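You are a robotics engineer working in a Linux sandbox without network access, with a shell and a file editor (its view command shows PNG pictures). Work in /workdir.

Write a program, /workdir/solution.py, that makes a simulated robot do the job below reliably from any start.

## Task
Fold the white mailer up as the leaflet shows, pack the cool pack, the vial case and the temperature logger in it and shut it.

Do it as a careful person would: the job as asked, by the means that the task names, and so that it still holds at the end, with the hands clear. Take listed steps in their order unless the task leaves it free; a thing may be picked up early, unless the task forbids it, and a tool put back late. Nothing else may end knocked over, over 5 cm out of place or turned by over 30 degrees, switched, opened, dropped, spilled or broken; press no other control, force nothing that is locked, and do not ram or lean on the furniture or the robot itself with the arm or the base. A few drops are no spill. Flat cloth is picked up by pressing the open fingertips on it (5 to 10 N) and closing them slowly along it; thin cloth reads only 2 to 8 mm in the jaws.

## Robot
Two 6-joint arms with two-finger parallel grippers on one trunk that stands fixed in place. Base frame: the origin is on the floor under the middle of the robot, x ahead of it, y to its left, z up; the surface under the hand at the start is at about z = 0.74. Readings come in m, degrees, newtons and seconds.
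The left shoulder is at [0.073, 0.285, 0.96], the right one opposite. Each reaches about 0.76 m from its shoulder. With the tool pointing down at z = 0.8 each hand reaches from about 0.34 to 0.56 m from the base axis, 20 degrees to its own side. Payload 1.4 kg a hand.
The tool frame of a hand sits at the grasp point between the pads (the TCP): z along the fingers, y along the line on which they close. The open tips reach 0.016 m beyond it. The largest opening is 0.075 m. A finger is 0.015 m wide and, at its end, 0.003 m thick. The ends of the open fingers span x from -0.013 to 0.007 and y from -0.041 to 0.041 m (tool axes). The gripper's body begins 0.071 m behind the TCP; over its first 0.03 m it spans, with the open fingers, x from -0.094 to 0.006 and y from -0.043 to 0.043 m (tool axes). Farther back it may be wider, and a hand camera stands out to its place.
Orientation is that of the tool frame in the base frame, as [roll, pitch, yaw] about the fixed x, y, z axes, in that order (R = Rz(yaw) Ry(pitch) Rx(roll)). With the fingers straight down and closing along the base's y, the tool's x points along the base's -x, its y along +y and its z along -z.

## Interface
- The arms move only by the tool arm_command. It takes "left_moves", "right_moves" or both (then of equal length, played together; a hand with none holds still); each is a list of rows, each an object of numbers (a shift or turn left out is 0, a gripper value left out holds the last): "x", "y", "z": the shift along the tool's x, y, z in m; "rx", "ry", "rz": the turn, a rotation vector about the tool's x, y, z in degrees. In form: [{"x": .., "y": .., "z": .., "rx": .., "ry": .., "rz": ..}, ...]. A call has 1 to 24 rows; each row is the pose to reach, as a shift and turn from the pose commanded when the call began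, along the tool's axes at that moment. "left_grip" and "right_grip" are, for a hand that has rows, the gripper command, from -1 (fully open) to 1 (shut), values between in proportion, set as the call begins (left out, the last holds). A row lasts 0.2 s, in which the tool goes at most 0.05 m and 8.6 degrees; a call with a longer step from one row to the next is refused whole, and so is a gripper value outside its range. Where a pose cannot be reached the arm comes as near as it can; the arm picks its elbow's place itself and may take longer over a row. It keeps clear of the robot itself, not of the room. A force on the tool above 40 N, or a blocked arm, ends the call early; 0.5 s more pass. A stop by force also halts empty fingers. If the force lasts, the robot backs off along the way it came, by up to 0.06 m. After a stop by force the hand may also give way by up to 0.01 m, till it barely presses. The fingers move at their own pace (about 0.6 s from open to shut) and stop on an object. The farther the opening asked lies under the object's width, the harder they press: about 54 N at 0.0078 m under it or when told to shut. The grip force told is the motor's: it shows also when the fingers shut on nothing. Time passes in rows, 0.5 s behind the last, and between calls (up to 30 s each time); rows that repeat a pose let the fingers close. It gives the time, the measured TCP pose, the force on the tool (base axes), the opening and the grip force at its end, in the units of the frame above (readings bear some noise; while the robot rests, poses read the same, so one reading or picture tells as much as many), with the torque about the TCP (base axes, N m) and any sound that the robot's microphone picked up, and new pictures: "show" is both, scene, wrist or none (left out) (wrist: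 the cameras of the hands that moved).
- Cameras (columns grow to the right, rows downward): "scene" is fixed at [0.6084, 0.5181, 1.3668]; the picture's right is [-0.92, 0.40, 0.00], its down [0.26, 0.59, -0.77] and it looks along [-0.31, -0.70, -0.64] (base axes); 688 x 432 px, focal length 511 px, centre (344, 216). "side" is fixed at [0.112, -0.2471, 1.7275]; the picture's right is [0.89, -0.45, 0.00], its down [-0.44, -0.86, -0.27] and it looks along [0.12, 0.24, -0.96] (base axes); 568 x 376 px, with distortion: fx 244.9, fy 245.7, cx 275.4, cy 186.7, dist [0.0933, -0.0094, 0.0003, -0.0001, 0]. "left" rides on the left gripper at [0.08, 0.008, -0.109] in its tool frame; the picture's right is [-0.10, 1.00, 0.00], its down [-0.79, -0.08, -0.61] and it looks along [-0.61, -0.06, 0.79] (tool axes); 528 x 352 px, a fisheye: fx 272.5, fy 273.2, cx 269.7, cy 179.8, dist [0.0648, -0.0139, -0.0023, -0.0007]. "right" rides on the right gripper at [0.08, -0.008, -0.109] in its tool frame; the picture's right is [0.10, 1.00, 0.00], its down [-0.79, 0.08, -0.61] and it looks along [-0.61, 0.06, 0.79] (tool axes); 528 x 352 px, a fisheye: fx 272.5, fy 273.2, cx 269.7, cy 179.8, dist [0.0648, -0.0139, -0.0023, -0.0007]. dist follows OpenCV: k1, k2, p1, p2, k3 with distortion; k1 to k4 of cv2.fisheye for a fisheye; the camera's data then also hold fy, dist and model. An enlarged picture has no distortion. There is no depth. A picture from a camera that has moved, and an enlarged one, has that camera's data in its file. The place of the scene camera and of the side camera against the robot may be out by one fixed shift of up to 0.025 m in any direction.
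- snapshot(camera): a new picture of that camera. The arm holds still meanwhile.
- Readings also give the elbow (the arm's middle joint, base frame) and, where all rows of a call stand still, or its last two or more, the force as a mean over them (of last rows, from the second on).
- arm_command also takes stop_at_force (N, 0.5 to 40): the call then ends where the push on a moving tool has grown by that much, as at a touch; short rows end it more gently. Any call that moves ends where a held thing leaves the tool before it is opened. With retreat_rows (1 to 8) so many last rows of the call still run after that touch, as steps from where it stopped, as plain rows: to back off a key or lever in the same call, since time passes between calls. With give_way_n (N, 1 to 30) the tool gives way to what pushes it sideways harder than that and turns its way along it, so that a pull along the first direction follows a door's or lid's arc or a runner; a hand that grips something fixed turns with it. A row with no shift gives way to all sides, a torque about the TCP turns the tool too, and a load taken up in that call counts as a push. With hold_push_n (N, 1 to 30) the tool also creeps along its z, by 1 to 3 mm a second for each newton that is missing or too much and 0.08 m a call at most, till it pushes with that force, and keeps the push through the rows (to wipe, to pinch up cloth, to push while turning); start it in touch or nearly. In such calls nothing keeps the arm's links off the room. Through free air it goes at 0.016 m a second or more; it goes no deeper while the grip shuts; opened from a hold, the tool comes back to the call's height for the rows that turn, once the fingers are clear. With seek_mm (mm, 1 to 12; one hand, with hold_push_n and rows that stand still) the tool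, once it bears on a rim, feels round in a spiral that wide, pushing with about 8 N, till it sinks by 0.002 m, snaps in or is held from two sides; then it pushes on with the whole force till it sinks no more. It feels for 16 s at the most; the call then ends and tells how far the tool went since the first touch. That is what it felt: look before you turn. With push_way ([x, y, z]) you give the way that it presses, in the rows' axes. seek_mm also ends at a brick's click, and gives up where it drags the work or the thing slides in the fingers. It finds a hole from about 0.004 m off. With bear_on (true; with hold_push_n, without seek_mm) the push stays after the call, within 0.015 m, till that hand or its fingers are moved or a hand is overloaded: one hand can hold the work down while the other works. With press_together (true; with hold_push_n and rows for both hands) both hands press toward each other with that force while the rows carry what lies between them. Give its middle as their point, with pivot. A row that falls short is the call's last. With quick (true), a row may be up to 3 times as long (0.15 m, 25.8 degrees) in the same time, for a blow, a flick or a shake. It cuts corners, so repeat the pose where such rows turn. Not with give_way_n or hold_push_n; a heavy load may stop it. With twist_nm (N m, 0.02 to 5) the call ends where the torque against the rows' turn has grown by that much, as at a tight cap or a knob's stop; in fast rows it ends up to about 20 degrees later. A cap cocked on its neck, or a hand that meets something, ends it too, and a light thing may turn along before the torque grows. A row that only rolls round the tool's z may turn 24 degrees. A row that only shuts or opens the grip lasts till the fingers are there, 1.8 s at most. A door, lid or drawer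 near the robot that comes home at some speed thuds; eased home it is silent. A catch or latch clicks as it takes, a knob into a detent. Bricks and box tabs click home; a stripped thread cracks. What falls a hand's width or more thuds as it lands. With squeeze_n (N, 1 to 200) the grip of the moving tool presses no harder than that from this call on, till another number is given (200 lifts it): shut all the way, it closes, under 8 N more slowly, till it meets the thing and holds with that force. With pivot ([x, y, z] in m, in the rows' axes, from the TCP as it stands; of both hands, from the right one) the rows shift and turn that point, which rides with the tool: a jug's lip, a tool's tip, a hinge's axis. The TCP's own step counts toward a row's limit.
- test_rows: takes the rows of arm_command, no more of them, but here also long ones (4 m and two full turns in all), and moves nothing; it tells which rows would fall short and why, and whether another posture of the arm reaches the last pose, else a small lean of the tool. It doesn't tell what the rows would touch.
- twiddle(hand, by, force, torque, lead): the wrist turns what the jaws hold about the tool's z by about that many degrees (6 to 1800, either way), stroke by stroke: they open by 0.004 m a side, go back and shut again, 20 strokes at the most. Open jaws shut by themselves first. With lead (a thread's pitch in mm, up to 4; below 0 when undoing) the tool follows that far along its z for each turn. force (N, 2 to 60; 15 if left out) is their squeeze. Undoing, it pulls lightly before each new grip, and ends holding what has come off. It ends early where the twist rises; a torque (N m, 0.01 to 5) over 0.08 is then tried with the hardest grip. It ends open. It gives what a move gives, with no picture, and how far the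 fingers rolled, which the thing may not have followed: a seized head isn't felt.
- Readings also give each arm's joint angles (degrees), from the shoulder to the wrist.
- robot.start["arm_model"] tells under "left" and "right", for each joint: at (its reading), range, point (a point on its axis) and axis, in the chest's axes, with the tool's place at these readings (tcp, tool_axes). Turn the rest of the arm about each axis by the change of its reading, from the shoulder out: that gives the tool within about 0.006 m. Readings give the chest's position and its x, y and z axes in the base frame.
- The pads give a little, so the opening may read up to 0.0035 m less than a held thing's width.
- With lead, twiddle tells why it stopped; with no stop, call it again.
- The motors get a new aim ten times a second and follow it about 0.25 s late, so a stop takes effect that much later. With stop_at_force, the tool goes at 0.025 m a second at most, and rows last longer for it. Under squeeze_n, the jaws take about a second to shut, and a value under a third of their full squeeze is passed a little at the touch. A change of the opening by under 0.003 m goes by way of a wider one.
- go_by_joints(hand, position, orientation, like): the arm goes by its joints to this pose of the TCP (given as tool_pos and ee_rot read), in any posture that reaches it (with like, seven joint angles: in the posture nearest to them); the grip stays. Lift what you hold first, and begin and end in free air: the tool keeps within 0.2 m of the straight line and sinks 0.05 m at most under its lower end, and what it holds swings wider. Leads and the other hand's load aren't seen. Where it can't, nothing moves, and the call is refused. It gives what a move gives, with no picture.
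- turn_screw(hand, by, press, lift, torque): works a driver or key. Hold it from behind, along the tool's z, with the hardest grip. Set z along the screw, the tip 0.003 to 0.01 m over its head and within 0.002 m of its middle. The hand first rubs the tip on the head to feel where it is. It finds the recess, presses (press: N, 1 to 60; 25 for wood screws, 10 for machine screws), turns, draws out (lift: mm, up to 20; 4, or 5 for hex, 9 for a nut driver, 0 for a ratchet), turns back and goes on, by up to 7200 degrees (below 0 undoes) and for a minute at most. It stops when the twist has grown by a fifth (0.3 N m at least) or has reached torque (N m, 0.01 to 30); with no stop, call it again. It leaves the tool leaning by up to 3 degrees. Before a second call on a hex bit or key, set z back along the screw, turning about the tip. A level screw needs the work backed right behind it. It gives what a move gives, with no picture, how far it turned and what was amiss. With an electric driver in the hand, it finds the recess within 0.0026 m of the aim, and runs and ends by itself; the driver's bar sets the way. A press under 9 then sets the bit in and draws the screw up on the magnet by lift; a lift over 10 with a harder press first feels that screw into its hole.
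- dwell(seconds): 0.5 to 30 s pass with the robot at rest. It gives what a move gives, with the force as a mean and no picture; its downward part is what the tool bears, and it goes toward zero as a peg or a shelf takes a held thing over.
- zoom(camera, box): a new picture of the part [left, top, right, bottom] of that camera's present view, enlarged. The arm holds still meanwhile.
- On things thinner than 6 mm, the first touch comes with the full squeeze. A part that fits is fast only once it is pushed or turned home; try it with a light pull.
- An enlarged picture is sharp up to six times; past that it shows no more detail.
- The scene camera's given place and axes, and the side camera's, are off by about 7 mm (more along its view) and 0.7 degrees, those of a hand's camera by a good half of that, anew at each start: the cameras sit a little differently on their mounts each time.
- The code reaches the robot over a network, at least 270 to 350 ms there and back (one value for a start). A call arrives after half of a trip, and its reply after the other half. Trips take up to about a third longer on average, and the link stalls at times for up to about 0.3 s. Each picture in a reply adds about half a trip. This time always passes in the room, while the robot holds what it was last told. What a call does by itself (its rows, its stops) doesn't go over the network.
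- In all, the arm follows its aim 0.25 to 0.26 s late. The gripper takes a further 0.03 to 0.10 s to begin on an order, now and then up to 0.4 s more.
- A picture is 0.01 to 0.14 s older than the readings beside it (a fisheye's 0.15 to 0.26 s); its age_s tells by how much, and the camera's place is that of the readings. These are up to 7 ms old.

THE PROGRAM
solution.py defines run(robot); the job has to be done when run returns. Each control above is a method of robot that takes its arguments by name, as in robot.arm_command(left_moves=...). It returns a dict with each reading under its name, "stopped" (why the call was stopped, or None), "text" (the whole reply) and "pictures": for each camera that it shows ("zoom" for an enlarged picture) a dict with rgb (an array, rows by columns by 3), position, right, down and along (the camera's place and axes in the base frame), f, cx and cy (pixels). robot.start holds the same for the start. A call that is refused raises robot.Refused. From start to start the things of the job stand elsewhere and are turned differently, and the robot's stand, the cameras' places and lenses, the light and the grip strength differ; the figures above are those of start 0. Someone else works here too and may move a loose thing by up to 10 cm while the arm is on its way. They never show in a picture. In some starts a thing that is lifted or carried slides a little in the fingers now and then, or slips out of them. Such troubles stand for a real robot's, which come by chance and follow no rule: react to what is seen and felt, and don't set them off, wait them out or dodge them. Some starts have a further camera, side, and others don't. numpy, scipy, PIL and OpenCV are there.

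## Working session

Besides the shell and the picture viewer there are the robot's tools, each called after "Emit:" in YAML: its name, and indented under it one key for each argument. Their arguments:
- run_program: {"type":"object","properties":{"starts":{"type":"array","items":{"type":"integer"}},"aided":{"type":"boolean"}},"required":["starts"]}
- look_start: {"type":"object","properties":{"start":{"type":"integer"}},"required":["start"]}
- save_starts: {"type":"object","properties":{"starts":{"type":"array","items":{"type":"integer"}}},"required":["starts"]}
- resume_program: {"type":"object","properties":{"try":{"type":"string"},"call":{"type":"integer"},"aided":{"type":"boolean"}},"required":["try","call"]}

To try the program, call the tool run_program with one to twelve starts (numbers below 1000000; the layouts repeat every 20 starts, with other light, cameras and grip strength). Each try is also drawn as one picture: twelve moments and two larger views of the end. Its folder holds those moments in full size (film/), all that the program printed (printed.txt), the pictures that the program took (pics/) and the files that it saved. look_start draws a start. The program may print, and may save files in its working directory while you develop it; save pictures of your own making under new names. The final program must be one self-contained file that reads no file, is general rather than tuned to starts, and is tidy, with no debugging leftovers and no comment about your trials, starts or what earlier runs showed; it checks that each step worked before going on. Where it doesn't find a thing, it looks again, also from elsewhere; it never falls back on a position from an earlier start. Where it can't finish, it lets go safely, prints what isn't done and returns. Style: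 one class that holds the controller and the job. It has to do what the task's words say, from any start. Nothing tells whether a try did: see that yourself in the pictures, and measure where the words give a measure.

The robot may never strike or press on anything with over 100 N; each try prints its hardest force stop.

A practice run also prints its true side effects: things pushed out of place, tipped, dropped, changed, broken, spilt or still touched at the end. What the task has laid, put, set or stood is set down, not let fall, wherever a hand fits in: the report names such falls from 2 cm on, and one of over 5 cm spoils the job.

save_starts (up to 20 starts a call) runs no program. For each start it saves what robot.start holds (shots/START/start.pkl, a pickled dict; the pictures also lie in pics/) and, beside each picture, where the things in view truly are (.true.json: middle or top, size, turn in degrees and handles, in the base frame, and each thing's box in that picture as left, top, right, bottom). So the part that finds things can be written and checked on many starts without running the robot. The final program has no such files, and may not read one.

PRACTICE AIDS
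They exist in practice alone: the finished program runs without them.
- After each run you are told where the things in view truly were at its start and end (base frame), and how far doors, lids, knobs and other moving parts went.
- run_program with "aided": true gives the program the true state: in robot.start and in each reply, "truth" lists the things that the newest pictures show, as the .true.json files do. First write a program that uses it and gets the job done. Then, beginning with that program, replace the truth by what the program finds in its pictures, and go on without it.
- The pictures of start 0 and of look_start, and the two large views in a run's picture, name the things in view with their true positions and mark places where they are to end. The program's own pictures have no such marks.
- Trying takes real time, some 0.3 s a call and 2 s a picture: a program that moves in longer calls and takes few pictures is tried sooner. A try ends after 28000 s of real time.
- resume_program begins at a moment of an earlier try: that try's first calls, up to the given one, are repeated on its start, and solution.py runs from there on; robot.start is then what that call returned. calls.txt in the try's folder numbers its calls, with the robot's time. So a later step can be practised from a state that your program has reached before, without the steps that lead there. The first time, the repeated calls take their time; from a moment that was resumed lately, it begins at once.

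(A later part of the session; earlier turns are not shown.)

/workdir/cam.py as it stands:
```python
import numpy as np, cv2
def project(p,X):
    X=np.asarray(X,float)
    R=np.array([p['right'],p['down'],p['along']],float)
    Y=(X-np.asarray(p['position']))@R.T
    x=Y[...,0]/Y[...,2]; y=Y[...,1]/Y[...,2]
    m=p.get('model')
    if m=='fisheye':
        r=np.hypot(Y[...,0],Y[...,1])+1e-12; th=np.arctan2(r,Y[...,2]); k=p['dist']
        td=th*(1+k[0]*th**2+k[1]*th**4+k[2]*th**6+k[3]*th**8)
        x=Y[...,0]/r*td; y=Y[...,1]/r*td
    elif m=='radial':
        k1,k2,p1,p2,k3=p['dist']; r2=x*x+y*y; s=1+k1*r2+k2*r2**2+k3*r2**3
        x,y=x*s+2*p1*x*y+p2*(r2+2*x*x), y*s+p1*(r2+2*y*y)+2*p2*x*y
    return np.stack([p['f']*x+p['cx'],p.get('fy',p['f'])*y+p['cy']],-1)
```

View /workdir/v/top.png

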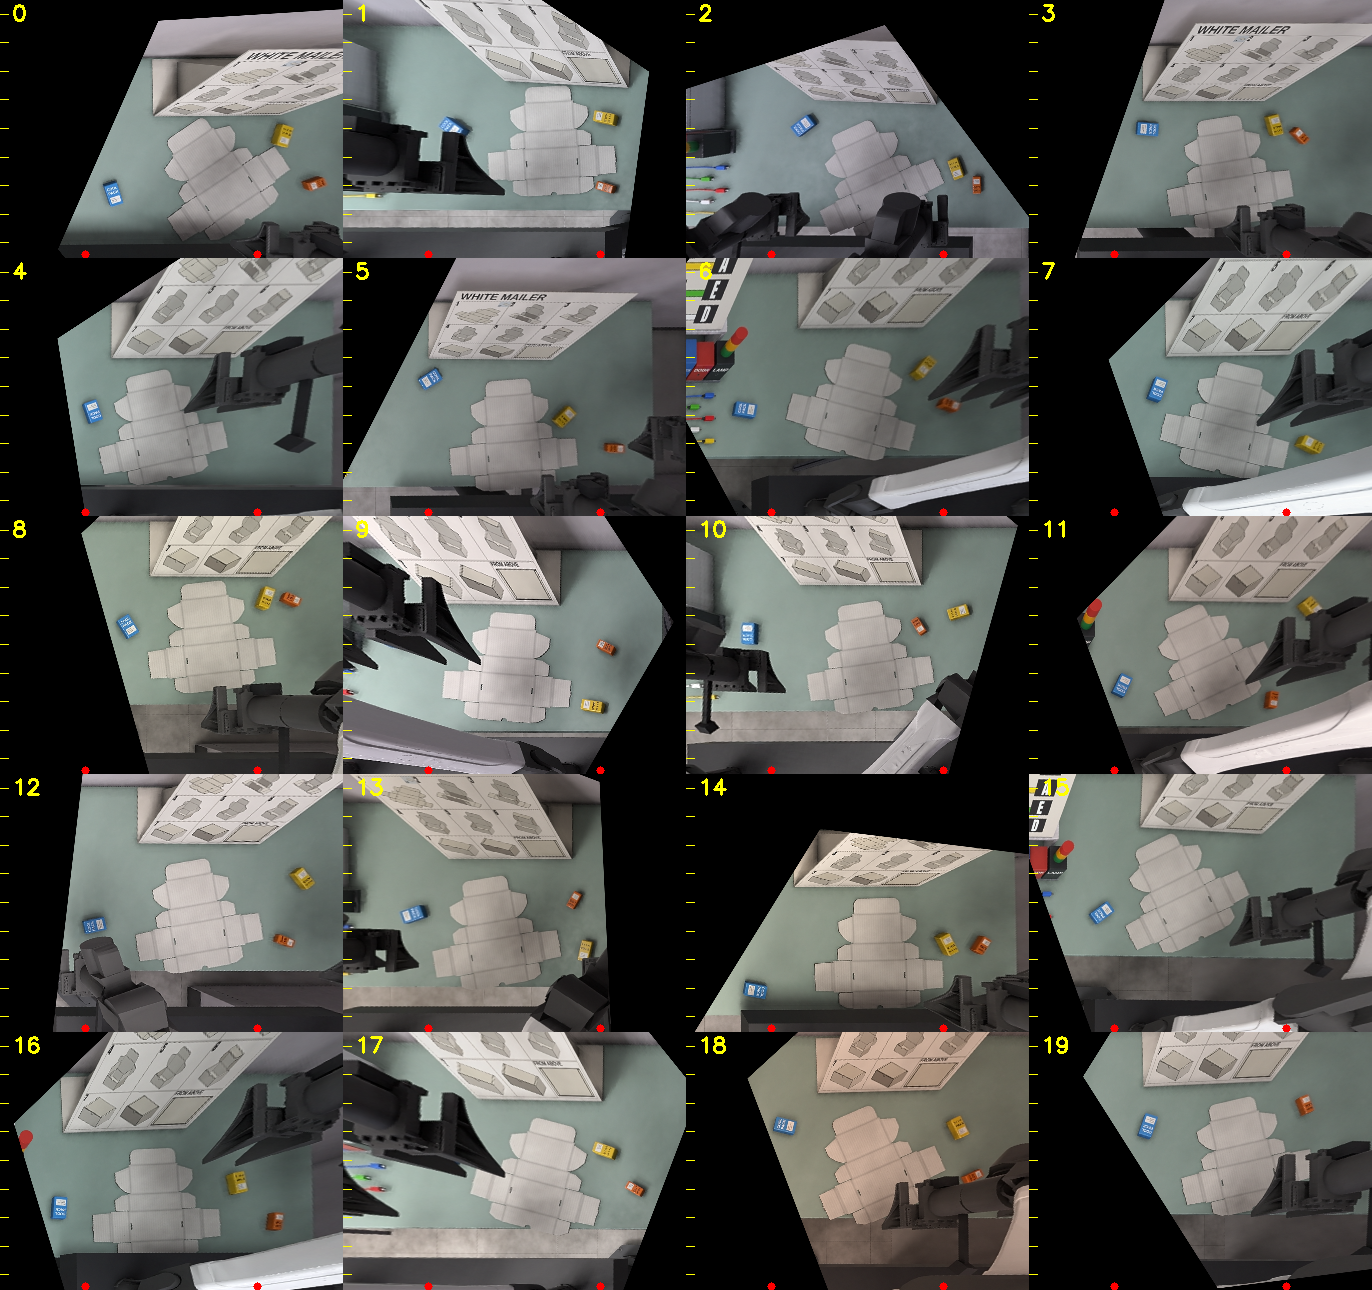

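```bash
cd /workdir; cat > model.py <<'E'
import numpy as np, cv2
from scipy.spatial.transform import Rotation as Rot
from cam import project
HALF=[(-110,0),]
def outline():
    notch=[(-110+10.5*np.cos(a),10.5*np.sin(a)) for a in np.radians([0,30,60,90])]
    h=notch+[(-110,91),(-108.5,91),(-107,113),(-93,138),(-59,138),(-55,134.5),(-55,91),(-51.5,91),(-51.5,93.4),(-52.7,100),(-52.7,153.5),(-48.3,153.5),(-48,159),(-45.7,216.5),(-10,216.5),(-8,219.5),
      (8,219.5),(10,216.5),(45.7,216.5),(48,159),(48.3,153.5),(52.7,153.5),(52.7,100),(51.5,93.4),(51.5,91),(55,91),(55,134.5),(59,138),(93,138),(107,113),(108.5,91),(110.4,91),(110.4,83),(113.5,83),(114.5,90),(119,100),(127,110),(138,120),(155.5,132.5),(186.5,132.5),(204,83),(210.5,83),(210.5,78),(241,78)]
    h+=[(241+22*np.sin(a),56+22*np.cos(a)) for a in np.radians([22.5,45,67.5,90])]
    h=np.array(h); return np.vstack([h,(h*[1,-1])[::-1][:-1]])/1000
OUT=outline()
def edge_samples(poly,step=0.006,minlen=0.012):
    P=[];N=[];I=[]
    area=np.sum(poly[:,0]*np.roll(poly[:,1],-1)-poly[:,1]*np.roll(poly[:,0],-1))
    for i,(a,b) in enumerate(zip(poly,np.roll(poly,-1,0))):
        L=np.linalg.norm(b-a)
        if L<minlen: continue
        d=(b-a)/L; n=np.array([d[1],-d[0]])*np.sign(area)
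        for s in np.linspace(0.003,L-0.003,max(2,int(L/step))): P.append(a+d*s);N.append(n);I.append(i)
    return np.array(P),np.array(N),np.array(I)
EP,EN,EI=edge_samples(OUT)
def to_world(pose,P,z=0.743):
    x,y,a=pose; c,s=np.cos(a),np.sin(a)
    return np.stack([x+c*P[...,0]-s*P[...,1],y+s*P[...,0]+c*P[...,1],0*P[...,0]+z],-1)
def moved(p,d):
    q=dict(p); R=Rot.from_rotvec(d[3:]).as_matrix()
    q['position']=np.asarray(p['position'])+d[:3]
    for k in ('right','down','along'): q[k]=R@p[k]
    return q
def cardness(rgb):
    f=cv2.GaussianBlur(rgb.astype(np.float32),(0,0),0.7)
    return np.log(f[...,0]+8)
def sample(im,q):
    q=q.astype(np.float32)
    return cv2.remap(im,q[...,0].reshape(-1,q.shape[-2]),q[...,1].reshape(-1,q.shape[-2]),cv2.INTER_LINEAR,borderMode=cv2.BORDER_REPLICATE).reshape(q.shape[:-1]+im.shape[2:])
def fit_cam(p,pose,coarse=True,prior=(0.02,0.1)):
    rgb=p['rgb']; H,W=rgb.shape[:2]
    X=to_world(pose,EP); X2=to_world(pose,EP+EN*0.001)
    im=cardness(rgb)
    dark=cv2.morphologyEx((cv2.GaussianBlur(rgb,(0,0),1).max(2)<0.0+np.percentile(rgb[...,1],90)*0.42).astype(np.uint8),cv2.MORPH_OPEN,np.ones((7,7)))
    dark=cv2.dilate(dark,np.ones((5,5))).astype(np.float32)
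    d=np.zeros(6)
    def qn(d):
        c=moved(p,d); q=project(c,X); t=project(c,to_world(pose,EP+EN[:,::-1]*[1,-1]*0.001))-q
        n=t[:,::-1]*[1,-1]; n/=np.linalg.norm(n,axis=1)[:,None]
        n*=np.sign(np.sum(n*(project(c,X2)-q),1))[:,None]
        return q,n
    if coarse:
        sm=cv2.GaussianBlur(im,(0,0),2.0); best=(-1e9,)
        g=np.arange(-45,46,3.)*p['f']/272; G=np.stack(np.meshgrid(g,g),-1).reshape(-1,2)
        for yaw in np.radians(np.arange(-8,9,2)):
            dd=np.r_[0,0,0,np.asarray(p['along'])*yaw]; q,n=qn(dd)
            Q=q[None]+G[:,None]
            ok=(Q[...,0]>3)&(Q[...,0]<W-4)&(Q[...,1]>3)&(Q[...,1]<H-4)&(sample(dark,Q)<0.5)
            s=(np.clip(sample(sm,Q-3*n)-sample(sm,Q+3*n),-0.2,0.25)*ok).sum(1); k=s.argmax()
            if s[k]>best[0]: best=(s[k],yaw,G[k])
        d[3:]=np.asarray(p['along'])*best[1]-np.asarray(p['down'])*best[2][0]/p['f']+np.asarray(p['right'])*best[2][1]/p['f']
    for it,r in enumerate([10,8,6,4,3,3,2,2]):
        q,n=qn(d); s=np.arange(-r-1,r+1.01,0.5)
        Q=q[:,None]+n[:,None]*s[None,:,None]
        v=sample(np.exp(im),Q); g=(v[:,:-2]-v[:,2:])/v.max(1)[:,None]; k=g[:,1:-1].argmax(1)+1; i=np.arange(len(k))
        a,b,c=g[i,k-1],g[i,k],g[i,k+1]
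        off=s[k+1]+0.5*np.clip(0.5*(a-c)/(a-2*b+c-1e-9),-1,1)
        ok=(b>0.04)&(q[:,0]>3)&(q[:,0]<W-4)&(q[:,1]>3)&(q[:,1]<H-4)&(sample(dark,Q).max(1)<0.5)
        J=np.stack([np.sum((project(moved(p,d+np.eye(6)[j]*1e-5),X)-q)*n,1)/1e-5 for j in range(6)],1)
        st=np.zeros(6); L=np.diag([1/prior[0]**2]*3+[1/prior[1]**2]*3)*4
        for _ in range(5):
            e=off-J@st; w=ok/(1+(e/(r*0.25))**2)**2
            st=np.linalg.solve((J.T*w)@J+L,(J.T*w)@off-L@d)
        d+=st
    e=off-J@st; inl=ok&(abs(e)<1)
    return d,inl,e,np.linalg.inv((J.T*w)@J+L)
def draw(p,pose,scale=2):
    im=cv2.resize(p['rgb'][:,:,::-1],None,fx=scale,fy=scale,interpolation=cv2.INTER_CUBIC)
    P,_,_=edge_samples(OUT,0.004,0.006)
    for q in project(p,to_world(pose,P)): cv2.circle(im,tuple(np.round((q+0.5)*scale-0.5).astype(int)),1,(0,0,255),-1)
    return im
E
cat > t1.py <<'E'
import pickle,json
from model import *
np.set_printoptions(precision=1,suppress=True,linewidth=200)
P=json.load(open('poses.json')); ims=[]
for i in range(20):
    d=pickle.load(open(f'shots/{i}/start.pkl','rb'))
    for c in ['left','right','scene']:
        p=d['pictures'][c]
        dd,inl,e,C=fit_cam(p,P[str(i)])
        tc=''
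        if c!='scene':
            t=np.array(d[c+'_tool_pos']); tc=(p['position']+dd[:3]+Rot.from_rotvec(dd[3:]).apply(t-p['position'])-t)*1000
        print(i,c,inl.sum(),'%.2f'%e[inl].std(),dd[:3]*1000,np.degrees(dd[3:]),'tcp',tc)
        if c=='left' and i<4: ims.append(draw(moved(p,dd),P[str(i)],1.3))
cv2.imwrite('v/a.png',np.vstack([np.hstack(ims[:2]),np.hstack(ims[2:])]))
E
python3 t1.py
```

```text
0 left 191 0.29 [1.2 5.9 2.1] [ 2.6 -0.4 -1.8] tcp [1.7 8.2 2.4]
0 right 173 0.27 [-3.2 -1.6 -0.2] [-0.8 -3.2  0.4] tcp [ 2.6 -2.6  4.3]
0 scene 219 0.25 [ -0.4 -13.  -13.7] [ 0.4 -0.8 -0.6] tcp 
1 left 228 0.34 [6.2 7.1 2.7] [1.7 3.2 0.3] tcp [-0.1 10.8 -1.9]
1 right 229 0.29 [-1.7 -3.3 13.7] [ 2.3  2.  -1.2] tcp [-5.4 -0.4 11.3]
1 scene 253 0.23 [ -1.1 -11.1  -2.7] [-0.3  0.2  0. ] tcp 
2 left 183 0.26 [17.8  9.5 -2.6] [ 4.5  3.3 -0.3] tcp [11.3 18.  -7.6]
2 right 185 0.26 [ 3.4 -3.9 -7.7] [-0.4 -2.5  2. ] tcp [ 7.8 -1.7 -4.2]
2 scene 174 0.24 [  4.6 -17.3  -5.7] [ 0.  -0.1  0.4] tcp 
3 left 218 0.30 [-1.7  2.  -4.2] [-0.3 -0.2  2.6] tcp [-1.   5.  -3.9]
3 right 206 0.30 [-7.2 -9.6  7.5] [-0.8 -0.2  3.4] tcp [-7.4 -6.2  7.6]
3 scene 218 0.25 [-0.4  0.7 -8. ] [-0.6 -0.4  0. ] tcp 
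4 left 169 0.30 [-7.  -6.4 -8.4] [ 0.5 -3.3  0.8] tcp [-0.7 -4.4 -3.6]
4 right 99 0.20 [-1.1  0.4  3.6] [1.2 0.5 3.4] tcp [-2.6  7.4  3.1]
4 scene 223 0.27 [10.   8.1 -1.9] [ 0.3  0.1 -0.3] tcp 
5 left 205 0.29 [ 2.1  1.3 -2.4] [1.3 0.1 1.5] tcp [ 2.   5.8 -2.7]
5 right 139 0.29 [ 1.1 -1.6  5.4] [-0.5  0.4  2.1] tcp [0.1 0.5 4.8]
5 scene 214 0.26 [ -5.8  -5.7 -15. ] [-0.4 -0.7 -0.4] tcp 
6 left 244 0.29 [-8.4 -2.1  1.9] [ 1.8 -1.8 -2.2] tcp [-5.4 -1.8  4.2]
6 right 218 0.29 [14.6 -5.7 -7.7] [-0.   1.8  0.2] tcp [ 11.2  -5.5 -10.2]
6 scene 241 0.27 [ 8.7  6.9 -3.2] [ 0.4 -0.1 -0.2] tcp 
7 left 225 0.32 [3.8 6.6 2.5] [2.1 1.7 0.5] tcp [ 0.6 11.3 -0.1]
7 right 192 0.29 [-3.6  4.7 -9.6] [ 0.8 -3.6 -4.3] tcp [ 3.5 -0.1 -4.3]
7 scene 214 0.24 [-6.3  3.8 -9.5] [-0.   0.1  0.6] tcp 
8 left 209 0.30 [-2.   0.5  6.1] [-0.7  0.3  3.1] tcp [-2.1  3.6  5.8]
8 right 234 0.32 [ 8.1  1.8 -5. ] [ 0.1 -0.2 -0.8] tcp [ 8.6  1.  -4.7]
8 scene 242 0.25 [ 10.7  -1.9 -17.2] [-0.3 -0.8 -0.2] tcp 
9 left 242 0.28 [-0.7  4.9 -8.4] [-1.1 -1.8 -3.9] tcp [ 1.8 -2.7 -5.6]
9 right 243 0.29 [-5.2  1.1  0.4] [-2.1 -1.4 -1.1] tcp [-2.4 -4.4  2.2]
9 scene 251 0.22 [  8.4 -11.8  -7.2] [-0.3 -0.6  0. ] tcp 
10 left 239 0.26 [-3.4  1.6 -2.7] [ 0.5 -2.4 -2. ] tcp [ 0.8 -0.3  0.7]
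10 right 177 0.30 [-5.9  1.2  0.2] [-0.6 -1.8 -1.1] tcp [-2.4 -1.6  2.8]
10 scene 260 0.23 [-4.9 -8.2 -3.2] [ 0.1  0.5 -0.5] tcp 
11 left 213 0.27 [ 7.4  3.6 -6.4] [ 1.3  0.3 -2.6] tcp [ 6.3  2.4 -7.2]
11 right 231 0.29 [ 0.5 -4.8 -3.2] [ 1.  -1.3  2.8] tcp [ 2.4  1.1 -1.2]
11 scene 225 0.26 [-11.3   5.2  -3.6] [-0.4 -0.9 -0.2] tcp 
12 left 155 0.24 [-9.3 -0.1 -1.2] [ 0.6 -3.1  2.6] tcp [-3.4  4.9  3.2]
12 right 240 0.30 [-2.7  3.3  8.2] [ 0.   1.2 -2.9] tcp [-4.5 -0.6  6.6]
12 scene 258 0.24 [ -3.2   6.3 -17.2] [-0.5  0.   0.1] tcp 
13 left 205 0.28 [10.1 -0.6 -4.6] [ 4.   1.  -1.3] tcp [ 8.   5.2 -6.4]
13 right 172 0.27 [ 6.8 -1.6 -1.1] [3.2 1.1 2. ] tcp [ 4.3  7.3 -2.1]
13 scene 246 0.26 [  8.4 -15.9  -5.1] [-0.3  0.   0.3] tcp 
14 left 179 0.26 [2.9 3.6 4.2] [0.8 1.6 0.7] tcp [-0.1  6.2  1.9]
14 right 145 0.39 [ 0.8  7.9 11. ] [-2.6  2.3 -2.8] tcp [-3.5 -0.8  7.7]
14 scene 216 0.23 [ -9.6  -3.4 -15.2] [-0.1 -0.5 -0.2] tcp 
15 left 208 0.25 [6.3 4.9 4. ] [-0.7  3.3  1.9] tcp [ 0.2  6.  -0.3]
15 right 121 0.30 [ 4.6  1.3 -3.1] [ 0.5  0.4 -0. ] tcp [ 3.9  2.2 -3.6]
15 scene 259 0.28 [-10.1  -6.3 -20.3] [-0.4  0.   0.8] tcp 
16 left 158 0.27 [ 8.   4.8 -3.6] [ 0.8  0.3 -1.8] tcp [ 7.1  3.9 -4.2]
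16 right 136 0.27 [-7.9  4.8  3.8] [ 1.5 -3.1 -3.2] tcp [-1.7  3.   8.4]
16 scene 219 0.23 [ -4.3  -2.8 -17.8] [-0.3 -0.4 -0.1] tcp 
17 left 231 0.32 [-6.   3.8  8.7] [ 1.2 -1.1 -0.4] tcp [-4.   5.5 10.1]
17 right 223 0.27 [1.5 0.  3.6] [-0.1  1.4 -0.6] tcp [-1.  -1.1  1.7]
17 scene 224 0.26 [ 1.1  5.5 -8.6] [-0.2  0.   0.2] tcp 
18 left 190 0.32 [8.  9.7 1.7] [2.  2.2 0.5] tcp [ 3.7 14.3 -1.6]
18 right 224 0.34 [11.8 -1.1 10.5] [-1.8  3.   0.2] tcp [ 6.1 -4.4  6.2]
18 scene 215 0.25 [ -1.4 -11.4 -17.4] [-0.1 -1.   0. ] tcp 
19 left 222 0.31 [4.4 4.1 2.2] [ 1.7  0.4 -0.5] tcp [3.5 6.7 1.4]
19 right 216 0.35 [ 8.8 -7.6  7.2] [0.5 2.4 2.1] tcp [ 3.9 -3.7  4.1]
19 scene 196 0.26 [  1.5  -4.8 -14.7] [ 1.  0. -0.] tcp 
```

View /workdir/v/a.png

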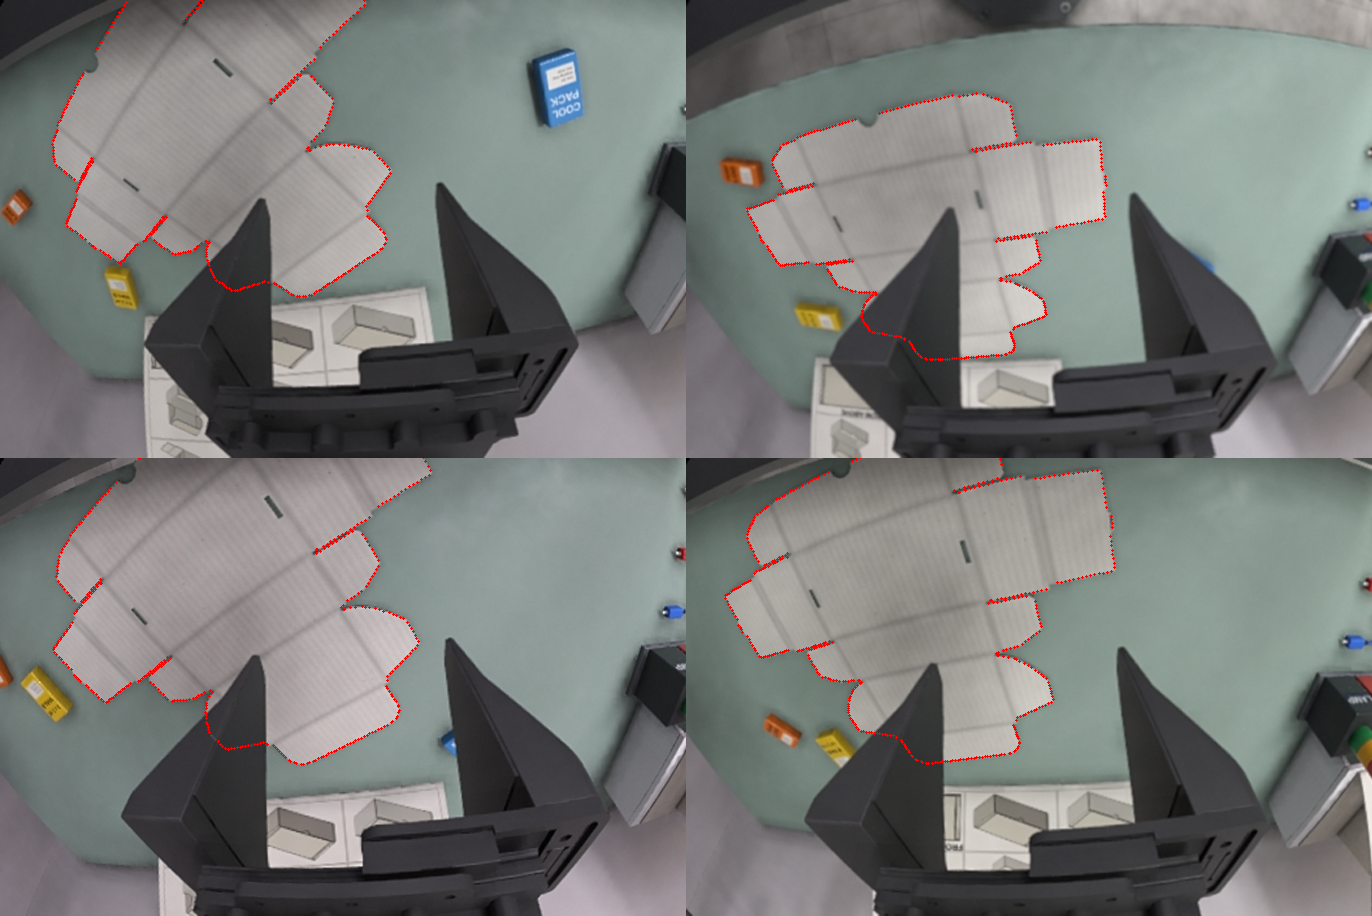

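```bash
cd /workdir; cat > kin.py <<'E'
import numpy as np
from scipy.spatial.transform import Rotation as Rot
def rv(v): return Rot.from_rotvec(v).as_matrix()
def rlog(R): return Rot.from_matrix(R).as_rotvec()
def T(p,R):
    M=np.eye(4); M[:3,:3]=R; M[:3,3]=p; return M
def axrot(a,t):
    K=np.array([[0,-a[2],a[1]],[a[2],0,-a[0]],[-a[1],a[0],0]])
    return np.eye(3)+np.sin(t)*K+(1-np.cos(t))*K@K
IDX=[0,1,3,4,5,6]
class Kin:
    def __init__(s,m):
        s.q0=np.radians(m['at'])[IDX]; s.lim=np.radians(m['range'])[IDX]
        s.pt=np.array(m['point'])[IDX]+[0,0,0.96]; s.ax=np.array(m['axis'])[IDX]; s.ax/=np.linalg.norm(s.ax,axis=1)[:,None]
        s.T0=T(np.array(m['tcp'])+[0,0,0.96],Rot.from_matrix(np.array(m['tool_axes']).T).as_matrix())
    def chain(s,q):
        M=np.eye(4); P=[];A=[];Ms=[]
        for p,a,d in zip(s.pt,s.ax,q-s.q0):
            P.append(M[:3,:3]@p+M[:3,3]); A.append(M[:3,:3]@a)
            R=axrot(a,d); M=M@T(p-R@p,R); Ms.append(M)
        return M@s.T0,np.array(P),np.array(A),Ms
    def fk(s,q): return s.chain(q)[0]
    def jac(s,q):
        M,P,A,_=s.chain(q)
        return M,np.vstack([np.cross(A,M[:3,3]-P).T,A.T])
    def ik(s,G,q=None,clip=False):
        q=(s.q0 if q is None else q).copy()
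        for _ in range(60):
            M,J=s.jac(q); e=np.r_[G[:3,3]-M[:3,3],rlog(G[:3,:3]@M[:3,:3].T)*0.2]; J[3:]*=0.2
            if np.linalg.norm(e)<1e-5: break
            d=np.linalg.solve(J.T@J+1e-5*np.eye(6),J.T@e); q+=d*min(1,0.3/np.abs(d).max())
            if clip: q=np.clip(q,s.lim[:,0],s.lim[:,1])
        return q,np.linalg.norm(e)
def ori(z,x):
    z=np.array(z,float); z/=np.linalg.norm(z); x=np.array(x,float); x-=z*(x@z); x/=np.linalg.norm(x)
    return np.stack([x,np.cross(z,x),z],1)
DOWN=np.diag([-1.,1,-1])
def rz(d): return axrot([0,0,1],np.radians(d))
def ry(d): return axrot([0,1,0],np.radians(d))
def rx(d): return axrot([1,0,0],np.radians(d))
def read(r,h): return T(r[h+'_tool_pos'],Rot.from_euler('xyz',r[h+'_ee_rot'],degrees=True).as_matrix())
def joints(r,h): return np.radians(r[h+'_joint angles'])[IDX]
def interp(A,B,t): return T(A[:3,3]+(B[:3,3]-A[:3,3])*t,A[:3,:3]@rv(rlog(A[:3,:3].T@B[:3,:3])*t))
def diff(A,B): return np.r_[(B[:3,3]-A[:3,3])*1000,np.degrees(rlog(B[:3,:3]@A[:3,:3].T))]
E
cat > dev.py <<'E'
import numpy as np, cv2, pickle
from kin import *
np.set_printoptions(precision=1,suppress=True,linewidth=200)
H=('left','right')
class Dev:
    def __init__(s,robot):
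        s.robot=robot; s.r=robot.start; s.cmd={h:read(s.r,h) for h in H}; s.log=[]
    def rows(s,h,path):
        A=np.linalg.inv(s.cmd[h]); out=[]
        for M in path:
            D=A@M; out.append(dict(zip(('x','y','z','rx','ry','rz'),map(float,np.r_[D[:3,3],np.degrees(rlog(D[:3,:3]))]))))
        return out
    def go(s,step=0.03,turn=7,hold=0,**kw):
        tg={h:kw.pop(h) for h in H if h in kw}
        tg={h:(v if isinstance(v,list) else [v]) for h,v in tg.items()}
        path={h:[] for h in tg}; cur={h:s.cmd[h] for h in tg}
        for k in range(max(map(len,tg.values()))):
            nx={h:v[min(k,len(v)-1)] for h,v in tg.items()}
            n=1
            for h in tg:
                d=diff(cur[h],nx[h]); n=max(n,int(np.ceil(np.linalg.norm(d[:3])/1000/step)),int(np.ceil(np.linalg.norm(d[3:])/turn)))
            for h in tg: path[h]+=[interp(cur[h],nx[h],(i+1)/n) for i in range(n)]
            cur=nx
        for h in tg: path[h]+=[cur[h]]*hold
        N=len(path[h])
        show=kw.pop('show',None)
        for i in range(0,N,24):
            a={h+'_moves':s.rows(h,path[h][i:i+24]) for h in tg}
            if show and i+24>=N: a['show']=show
            s.r=s.robot.arm_command(**a,**kw)
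            for h in tg: s.cmd[h]=path[h][i:i+24][-1]
            if s.r['stopped']:
                print('STOP',s.r['stopped'])
                for h in tg: s.cmd[h]=read(s.r,h)
                break
        return s.r
    def zoom(s,cam,box,name=None):
        r=s.robot.zoom(camera=cam,box=[float(b) for b in box]); p=r['pictures']['zoom']
        if name: cv2.imwrite(name+'.png',p['rgb'][:,:,::-1])
        s.rz=r
        return p
E
cat > solution.py <<'E'
import sys; sys.path.insert(0,'/workdir')
from dev import *
def run(robot):
    d=Dev(robot); rng=np.random.default_rng(1)
    m=[t for t in robot.start['truth'] if t['name']=='white mailer'][0]['centre']
    K={h:Kin(robot.start['arm_model'][h]) for h in H}
    data=[]
    for h,sg in (('left',1),('right',-1)):
        o='right' if h=='left' else 'left'
        d.go(**{o:T([0.3,-sg*0.4,0.97],DOWN)})
        n=0
        while n<24:
            R=rz(-sg*30+rng.uniform(-70,70))@rx(rng.uniform(-30,30))@ry(rng.uniform(-25,40))@DOWN
            p=np.array([m[0]+rng.uniform(-0.05,0.12),m[1]+rng.uniform(-0.12,0.15)*sg,rng.uniform(0.82,0.92)])
            G=T(p,R); q,e=K[h].ik(G)
            if e>1e-3 or np.any(q<K[h].lim[:,0]+0.1) or np.any(q>K[h].lim[:,1]-0.1): continue
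            n+=1
            r=d.go(**{h:G},hold=3,step=0.04)
            print(h,diff(G,read(r,h)),np.degrees(joints(r,h)),np.degrees(joints(r,h)-q),r[h+'_wrist_force'],diff(K[h].fk(joints(r,h)),read(r,h)))
            r2=robot.snapshot(camera=h)
            if n==1: print(r['text'],r.keys(),r2['text'],r2.keys())
            data.append((h,G,r,r2))
        d.go(**{h:T([0.3,sg*0.4,0.97],DOWN)})
    pickle.dump(data,open('data.pkl','wb'))
E
```

```text
(no output)
```

Emit:
run_program:
  starts: [9]
  aided: true

```text
start 9: the program ran to its end; ended at 195 s after 100 calls; force stops 0; side effects: none; picture: runs/004_start9/film.png
truly, at the start (base frame, m): white mailer middle [0.355, 0.002, 0.741], turned -94.0 degrees; cool pack middle [0.512, 0.362, 0.748], turned 169.0 degrees; white mailer inside top [0.359, 0.002, 0.743], turned -94.0 degrees; vial case middle [0.294, -0.297, 0.749], turned 171.0 degrees; temperature logger middle [0.497, -0.34, 0.748], turned 153.0 degrees; white mailer left front ear middle [0.284, 0.12, 0.741], turned to -0.0 degrees (shut 90.0, open 0.0); white mailer left outer wall middle [0.364, 0.125, 0.741], turned to -0.0 degrees (shut 90.0, open 0.0); white mailer left wall top middle [0.367, 0.157, 0.741], turned to -0.0 degrees (shut 90.0, open 0.0); white mailer left inner wall middle [0.369, 0.189, 0.741], turned to -0.0 degrees (shut 90.0, open 0.0); white mailer front wall middle [0.275, 0.008, 0.741], turned to 0.0 degrees (shut 90.0, open 0.0); white mailer right wall top middle [0.344, -0.153, 0.741], turned to -0.0 degrees (shut 90.0, open 0.0); white mailer right inner wall middle [0.342, -0.185, 0.741], turned to -0.0 degrees (shut 90.0, open 0.0); white mailer right outer wall middle [0.346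, -0.121, 0.741], turned to -0.0 degrees (shut 90.0, open 0.0); white mailer right front ear middle [0.268, -0.104, 0.741], turned to -0.0 degrees (shut 90.0, open 0.0); white mailer left back ear middle [0.443, 0.108, 0.741], turned to 0.0 degrees (shut 90.0, open 0.0); white mailer right back ear middle [0.427, -0.116, 0.741], turned to 0.0 degrees (shut 90.0, open 0.0)
truly, at the end (base frame, m): white mailer middle [0.355, 0.002, 0.741], turned -94.0 degrees; cool pack middle [0.512, 0.362, 0.748], turned 169.0 degrees; white mailer inside top [0.359, 0.002, 0.743], turned -94.0 degrees; vial case middle [0.294, -0.297, 0.749], turned 171.0 degrees; temperature logger middle [0.497, -0.34, 0.748], turned 153.0 degrees; white mailer front wall middle [0.275, 0.008, 0.741], turned to 0.0 degrees (shut 90.0, open 0.0); white mailer right front ear middle [0.268, -0.104, 0.741], turned to -0.0 degrees (shut 90.0, open 0.0); white mailer right outer wall middle [0.346, -0.121, 0.741], turned to -0.0 degrees (shut 90.0, open 0.0); white mailer left front ear middle [0.284, 0.12, 0.741], turned to -0.0 degrees (shut 90.0, open 0.0); white mailer right wall top middle [0.344, -0.153, 0.741], turned to -0.0 degrees (shut 90.0, open 0.0); white mailer right inner wall middle [0.342, -0.185, 0.741], turned to -0.0 degrees (shut 90.0, open 0.0); white mailer left outer wall middle [0.364, 0.125, 0.741], turned to -0.0 degrees (shut 90.0, open 0.0); white mailer back wall middle [0.436, -0.004, 0.741], turned to -0.0 degrees (shut 90.0, open 0.0); white mailer right back ear middle [0.427, -0.116, 0.741], turned to 0.0 degrees (shut 90.0, open 0.0); white mailer left wall top middle [0.367, 0.157, 0.741], turned to -0.0 degrees (shut 90.0, open 0.0); white mailer left back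 ear middle [0.443, 0.108, 0.741], turned to 0.0 degrees (shut 90.0, open 0.0)
truly, parts that move: white mailer left front ear turns from 90 (shut) to 0 (open) degrees: -0 at the start, -0 to -0 on the way, -0 at the end; white mailer left outer wall turns from 90 (shut) to 0 (open) degrees: -0 at the start, -0 to -0 on the way, -0 at the end; white mailer left wall top turns from 90 (shut) to 0 (open) degrees: -0 at the start, -0 to -0 on the way, -0 at the end; white mailer left inner wall turns from 90 (shut) to 0 (open) degrees: -0 at the start, -0 to -0 on the way, -0 at the end; white mailer front wall turns from 90 (shut) to 0 (open) degrees: 0 at the start, 0 to 0 on the way, 0 at the end; white mailer right wall top turns from 90 (shut) to 0 (open) degrees: -0 at the start, -0 to -0 on the way, -0 at the end; white mailer right inner wall turns from 90 (shut) to 0 (open) degrees: -0 at the start, -0 to -0 on the way, -0 at the end; white mailer right outer wall turns from 90 (shut) to 0 (open) degrees: -0 at the start, -0 to -0 on the way, -0 at the end
  -8.9 -52.3] [ 30.5  18.3 145.8 -37.8  90.1  88.2] [ 18.5  -8.2  50.7 -81.7  25.2  71.3] [0.3, 0.5, -1.2] [-0.1 -0.2 -0.6 -0.   0.1  0. ]
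right [150.9  91.1  41.   27.4  -7.9 -53.8] [48.4 63.2 21.  62.5 98.  17.5] [ -8.8  27.5 -54.7   3.    7.4  45.5] [-2.8, -2.8, 0.0] [-0.1  0.4 -0.4  0.1 -0.   0.1]
right [ 67.8  85.1  -3.3  26.2  -7.8 -53.4] [ 31.9  37.1  92.1  26.3  73.  108.6] [ -0.4 -13.4  32.1 -52.8 -11.9  55.7] [1.2, 0.9, -0.3] [-0.4  0.3 -0.4 -0.   0.1  0.1]
right [ 41.4  90.9 -17.4  26.5  -7.5 -53.7] [ 32.1  35.8 108.7  -2.1  83.3  72.2] [  4.4  -5.9  27.  -53.2   3.7  61.6] [0.6, 0.6, -0.8] [ 0.3  0.   0.1  0.  -0.1  0.1]
right [ 23.3 167.1 -36.9  27.2  -7.4 -54. ] [ 49.9  21.7 112.7   9.8  96.9  33.6] [ 14.4   9.5   3.1 -40.   12.9  68.1] [0.7, 0.5, -1.6] [-0.1 -0.3 -0.4 -0.1  0.1 -0. ]
right [108.5  35.5  30.7  26.9  -7.9 -53.1] [ 35.6  39.6  93.5   3.3  95.8 106.9] [ -0.3  -0.8   9.5 -33.6  13.4  53.6] [-1.6, 0.0, -0.4] [ 0.1  0.2 -0.   0.  -0.   0. ]
right [  4.7 131.2 -41.   26.5  -7.8 -53.8] [ 31.6  32.3 130.8 -30.   75.5  71. ] [ 13.7  -5.7  42.5 -84.8   7.7  74.1] [1.1, 0.7, 0.5] [ 0.3 -0.3  0.1  0.  -0.1 -0. ]
right [ 65.   95.9  -0.3  27.2  -7.7 -54. ] [ 49.9  39.2  71.8  44.9 114.9  36.7] [ -0.2  18.7 -28.1   3.2   9.2  57.6] [-1.7, -1.8, -0.6] [ 0.4 -0.2  0.2  0.  -0.  -0. ]
right [ 61.3  71.6  -4.2  26.4  -8.  -53.4] [ 31.9  29.  100.6  17.4  75.2  97.9] [  0.4 -16.2  38.6 -58.8  -4.1  57.8] [0.5, 1.3, -0.3] [ 0.5 -0.1  0.6  0.1 -0.1  0. ]
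right [ 10.2  85.6 -31.6  27.1  -7.7 -53.4] [ 41.   21.1 104.6  32.6 105.2 106.2] [  7.7  -0.6  13.  -20.3   2.5  64.9] [0.6, 0.4, 0.4] [ 0.1  0.1 -0.1  0.  -0.   0. ]
right [ 25.4  53.8 -15.   26.9  -8.1 -53.7] [ 27.4  33.5 116.6 -16.9  82.8  67.4] [  3.8 -11.2  40.9 -65.4  10.5  61.6] [-0.4, -0.9, 0.7] [ 0.1 -0.2 -0.1 -0.  -0.   0. ]
right [ 56.   65.3  -2.3  26.9  -8.4 -53.5] [ 33.5  31.8  94.   29.1  85.9 110.6] [  0.  -10.7  26.2 -40.4  -6.1  55.8] [-1.4, -1.2, -0.3] [-0.5  0.2 -0.  -0.   0.   0.1]
right [-27.6  73.1 -42.5  27.4  -7.9 -53.6] [26.5 41.6 94.3 28.8 89.7 61.5] [  0.3 -12.6  33.7 -35.  -14.1  56.3] [-1.4, 0.3, 0.2] [-0.5 -0.  -0.2  0.   0.1 -0. ]
right [194.2  53.6  70.2  27.4  -7.8 -53.3] [ 49.   61.5  23.4  58.3 115.4  99.5] [ -9.1  30.2 -59.3  16.2  14.6  45.2] [-1.9, -2.0, -0.5] [-0.2  0.1 -0.5 -0.   0.  -0. ]
right [ 27.5 158.2 -33.3  26.6  -8.1 -53.5] [ 50.3  25.2 100.2  37.7 104.3 103.2] [ 11.7  12.3  -5.9 -15.9   0.6  68. ] [1.3, 1.1, -0.4] [-0.5  0.1 -0.2  0.  -0.   0. ]
```

```bash
cd /workdir; cut -c1-220 runs/004_start9/printed.txt | head -75 | grep -v "^\(left\|right\)_"; cat runs/004_start9/calls.txt | head -8
```

```text
left [-0.5  1.4  2.3  0.2 -0.4 -0.8] [29.7 25.5 99.9 58.2 79.  43.9] [ 0.1 -0.5 -0.   0.4  0.4 -0.7] [0.2, -0.4, 0.2] [ 0.1 -0.1 -0.2 -0.  -0.   0.1]
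t: 4.7
left joints allow a turn about the tool's z of: [170.0, -70.0]
chest position: [0.0002, -0.0, 0.96]
chest axes: [[1.0, 0.0, 0.0], [0.0, 1.0, 0.0], [0.0, 0.0, 1.0]] dict_keys(['stopped', 'text', 't', 'left_tool_pos', 'left_ee_rot', 'left_wrist_force', 'left_mean force', 'left_ft_torque', 'left_gripper_width', 'left_grip
left [-0.8  0.3 -1.7  0.1  0.4  0.6] [ 50.7  28.8  86.8  67.1  94.2 -43. ] [-0.1  0.3 -0.1  0.2 -0.4  0.5] [1.0, -0.8, -0.2] [ 0.1  0.2 -0.2  0.1 -0.1  0. ]
left [ 0.  -0.1 -1.3  0.2 -0.  -0.5] [31.1 25.1 93.2 65.7 76.6 54.9] [ 0.1  0.3 -0.2  0.2  0.2 -0.3] [-0.3, -0.4, 0.6] [ 0.3 -0.2 -0.1 -0.1 -0.1 -0. ]
left [-0.2  2.9  0.9  0.7 -0.2  0.7] [31.6 45.3 83.3 53.4 52.6 41.3] [-0.2 -0.8  1.  -0.3  0.6  0.7] [-0.7, 1.0, 0.5] [-0.3 -0.1 -0.   0.  -0.1 -0. ]
left [ 0.  -0.3  0.2 -0.3  0.4 -0.2] [44.8 33.6 90.9 43.  74.7 43. ] [-0.2  0.2 -0.2  0.1 -0.5 -0.3] [1.9, -1.2, 0.4] [-0.4 -0.  -0.3  0.1  0.1 -0. ]
left [-2.1 -2.5 -2.  -0.2  0.4  0. ] [ 39.7  42.5  73.8  58.   95.  -45.8] [ 0.3  0.3 -0.1  0.  -0.4  0.3] [0.4, -1.2, -0.4] [ 0.2  0.2 -0.1  0.  -0.   0.1]
left [ 0.6  0.1 -1.6  0.3  0.4 -0.2] [50.9 24.  95.9 45.2 98.3 90.2] [-0.1  0.5 -0.4  0.3 -0.1 -0.3] [0.4, -1.2, -0.4] [ 0.2 -0.1  0.2 -0.1  0.  -0. ]
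left [ 0.1 -0.3  0.7  0.1 -0.5  0.4] [26.2 30.4 95.2 43.9 70.3 26.2] [ 0.1 -0.5  0.5 -0.6  0.4  0.5] [-2.3, 0.5, 0.6] [-0.2  0.  -0.2  0.  -0.  -0.1]
left [-1.3 -0.1  1.8 -0.5 -0.1 -0.2] [ 49.   46.6  71.8  47.  103.9  43.7] [-0.  -0.7  0.9 -0.5 -0.2 -0.1] [2.6, -1.9, 0.0] [-0.2 -0.4  0.3 -0.1 -0.  -0.1]
left [-2.3 -1.3  1.8 -0.4 -0.1  0. ] [ 41.8  58.6  50.7  68.4 107.7  11.5] [ 0.2 -0.8  1.1 -0.4 -0.2  0.3] [-2.2, 2.0, -0.2] [ 0.3 -0.4  0.1 -0.1 -0.  -0. ]
left [-0.6 -2.3 -3.2 -0.4  0.2  0.5] [ 53.   56.7  61.3  79.2 123.1  -6.7] [ 0.   0.7 -0.8  0.2 -0.6  0.5] [0.6, -2.4, -0.5] [ 0.3  0.1  0.1  0.1 -0.  -0. ]
left [0.2 0.3 0.8 0.4 0.2 0.3] [ 23.9  16.1 117.6  24.2  81.5 -20.9] [ 0.1  0.2 -0.5  0.5  0.4  0.2] [0.8, -1.6, 1.3] [-0.3  0.5  0.1  0.1  0.1  0. ]
left [-0.8 -0.1  0.5  0.4 -0.3 -0.6] [13.5 44.1 76.7 68.  58.5 46.4] [ 0.3 -0.2 -0.1  0.2  0.5 -0.3] [-1.1, 0.2, 0.1] [-0.   0.2 -0.1 -0.   0.1 -0. ]
left [-1.4  0.3 -1.2  0.2  0.7  0.3] [ 50.6  31.9  91.5  33.5 104.5  -4.6] [-0.   0.4 -0.6  0.9 -0.4  0.4] [-0.1, -0.6, -0.7] [ 0.1  0.8 -0.4  0.1  0.   0.1]
left [-0.4 -0.2  1.2  0.2 -0.3 -0.4] [29.  49.3 70.4 79.7 88.5 50.8] [ 0.2 -0.4  0.2 -0.1  0.4  0. ] [-1.1, 0.0, -0.1] [-0.1 -0.2 -0.1 -0.   0.1 -0. ]
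left [ 0.3  0.8 -2.6 -0.1  0.3  0.2] [ 48.7  44.3  73.1  52.  117.3 -40.7] [-0.1  0.3  0.  -0.2 -0.2  0.1] [1.6, -0.9, -0.1] [0.1 0.4 0.3 0.  0.1 0. ]
left [-0.3 -0.9  3.1  0.1 -0.3 -0.1] [ 43.3  53.6  58.4  54.5  81.8 -34.4] [ 0.2 -0.3 -0.2  0.2  0.3 -0. ] [1.1, -1.3, -0.1] [-0.2  0.3 -0.2  0.1  0.1  0. ]
left [-0.  -1.6  2.   0.  -0.2  0.1] [ 42.1  54.4  54.4  61.7  71.7 -38.3] [ 0.2 -0.1 -0.3  0.1  0.3  0.3] [-1.2, 0.5, -0.1] [-0.1 -0.2 -0.4  0.   0.1 -0.1]
left [ 1.4 -0.2  1.8 -0.4 -0.1 -0.1] [ 56.4  63.9  40.9  63.3 104.4  13.5] [-0.2 -0.5  0.5 -0.5 -0.2 -0.3] [-1.6, 2.3, 0.2] [ 0.1 -0.  -0.3 -0.   0.   0.1]
left [ 0.1  0.8 -2.4  0.7 -0.1 -0.2] [ 21.2  28.4 104.4  16.4  82.4  43. ] [ 0.2  0.3 -0.2  0.1  0.5 -0.4] [1.7, -0.8, -0.4] [-0.2  0.3 -0.2  0.  -0.   0. ]
left [-1.   0.6  1.6 -0.5  0.1 -0.3] [ 49.5  37.9  87.5  58.1 108.1  78.4] [-0.1 -0.6  0.6 -0.4 -0.4 -0.4] [0.2, 0.6, 0.9] [-0.1  0.2 -0.1 -0.  -0.1  0. ]
left [-3.   1.4 -4.5  0.8  0.3  0.2] [ 32.2  28.2  86.2  46.8 104.5  16.8] [ 0.3  0.1  0.8 -0.1  0.6  0.2] [0.8, -0.9, -0.8] [ 0.2 -0.1 -0.1 -0.  -0.   0. ]
left [ 1.1  2.1  1.1  0.1 -0.4 -0.2] [34.3 41.9 81.  65.8 62.  66.6] [-0.2 -0.2  0.   0.2  0.3 -0.4] [1.0, -0.6, 1.7] [ 0.1  0.2  0.1  0.  -0.1  0. ]
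left [-1.  -0.8 -0.6 -0.1  0.1  0. ] [24.7 62.6 34.3 81.1 75.  11.8] [ 0.  -0.1  0.3 -0.1 -0.1  0.2] [-0.5, 0.8, -0.1] [-0.3 -0.2 -0.2 -0.  -0.1 -0.1]
right [-0.6  0.7  1.3  0.3 -0.1  0.1] [ 34.5  39.2  92.9  67.7 111.1  66.4] [ 0.1 -0.5  0.3 -0.2 -0.2 -0. ] [0.6, -0.1, 1.0] [-0.1 -0.   0.  -0.   0.1  0. ]
t: 105.6
right joints allow a turn about the tool's z of: [50.0, -190.0]
chest position: [0.0002, -0.0, 0.96]
chest axes: [[1.0, 0.0, 0.0], [0.0, 1.0, 0.0], [0.0, 0.0, 1.0]] dict_keys(['stopped', 'text', 't', 'left_tool_pos', 'left_ee_rot', 'left_wrist_force', 'left_mean force', 'left_ft_torque', 'left_gripper_width', 'left_grip
right [-1.3  2.3  1.7 -0.  -0.  -0.1] [29.4 45.5 71.7 46.6 81.9 41.8] [ 0.3 -0.2 -0.1  0.2  0.2  0.4] [-2.2, -1.1, -0.5] [-0.1  0.2  0.   0.   0.1 -0.1]
right [-1.   1.   3.2  0.4 -0.1  0.2] [35.4 53.7 61.2 65.1 90.7 50.8] [ 0.  -0.6  0.4 -0.1 -0.3 -0.1] [-1.1, -1.3, 0.3] [-0.4  0.2  0.  -0.   0.1 -0. ]
right [-21.5  72.9 -40.2  26.7  -8.4 -52.8] [ 36.3  65.8  35.7  87.1 101.9  24.1] [ -3.9  12.3 -25.2  10.5 -25.3  49.7] [-0.3, -0.4, 0.2] [-0.6  0.  -0.3  0.   0.1  0.1]
right [ -0.1 134.8 -43.5  25.3  -8.6 -52.4] [ 45.3  18.1 111.9  18.5  95.1  24.2] [ 12.5   1.6  12.5 -38.8   8.4  65.3] [0.8, 0.3, 0.6] [ 0.4  0.3 -0.   0.  -0.1 -0. ]
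right [ 80.4  79.8  10.4  26.   -8.8 -51.8] [ 38.1  49.9  66.1  50.6  98.5 116.7] [-1.6  5.7 -9.9 -8.1 -8.7 52.6] [-2.2, -1.5, 0.5] [ 0.3 -0.2  0.   0.  -0.  -0. ]
right [ -2.   64.2 -32.7  25.4  -8.5 -52.6] [26.5 40.9 91.2 24.3 78.1 21.3] [ -1.4 -17.8  42.2 -51.9 -10.4  53.7] [0.4, 0.3, -0.1] [ 0.   0.4 -0.1 -0.   0.   0.1]
1 2.6 s arm_command
2 4.7 s arm_command
3 5.1 s snapshot
4 10.0 s arm_command
5 10.4 s snapshot
6 15.7 s arm_command
7 16.1 s snapshot
8 18.7 s arm_command
```

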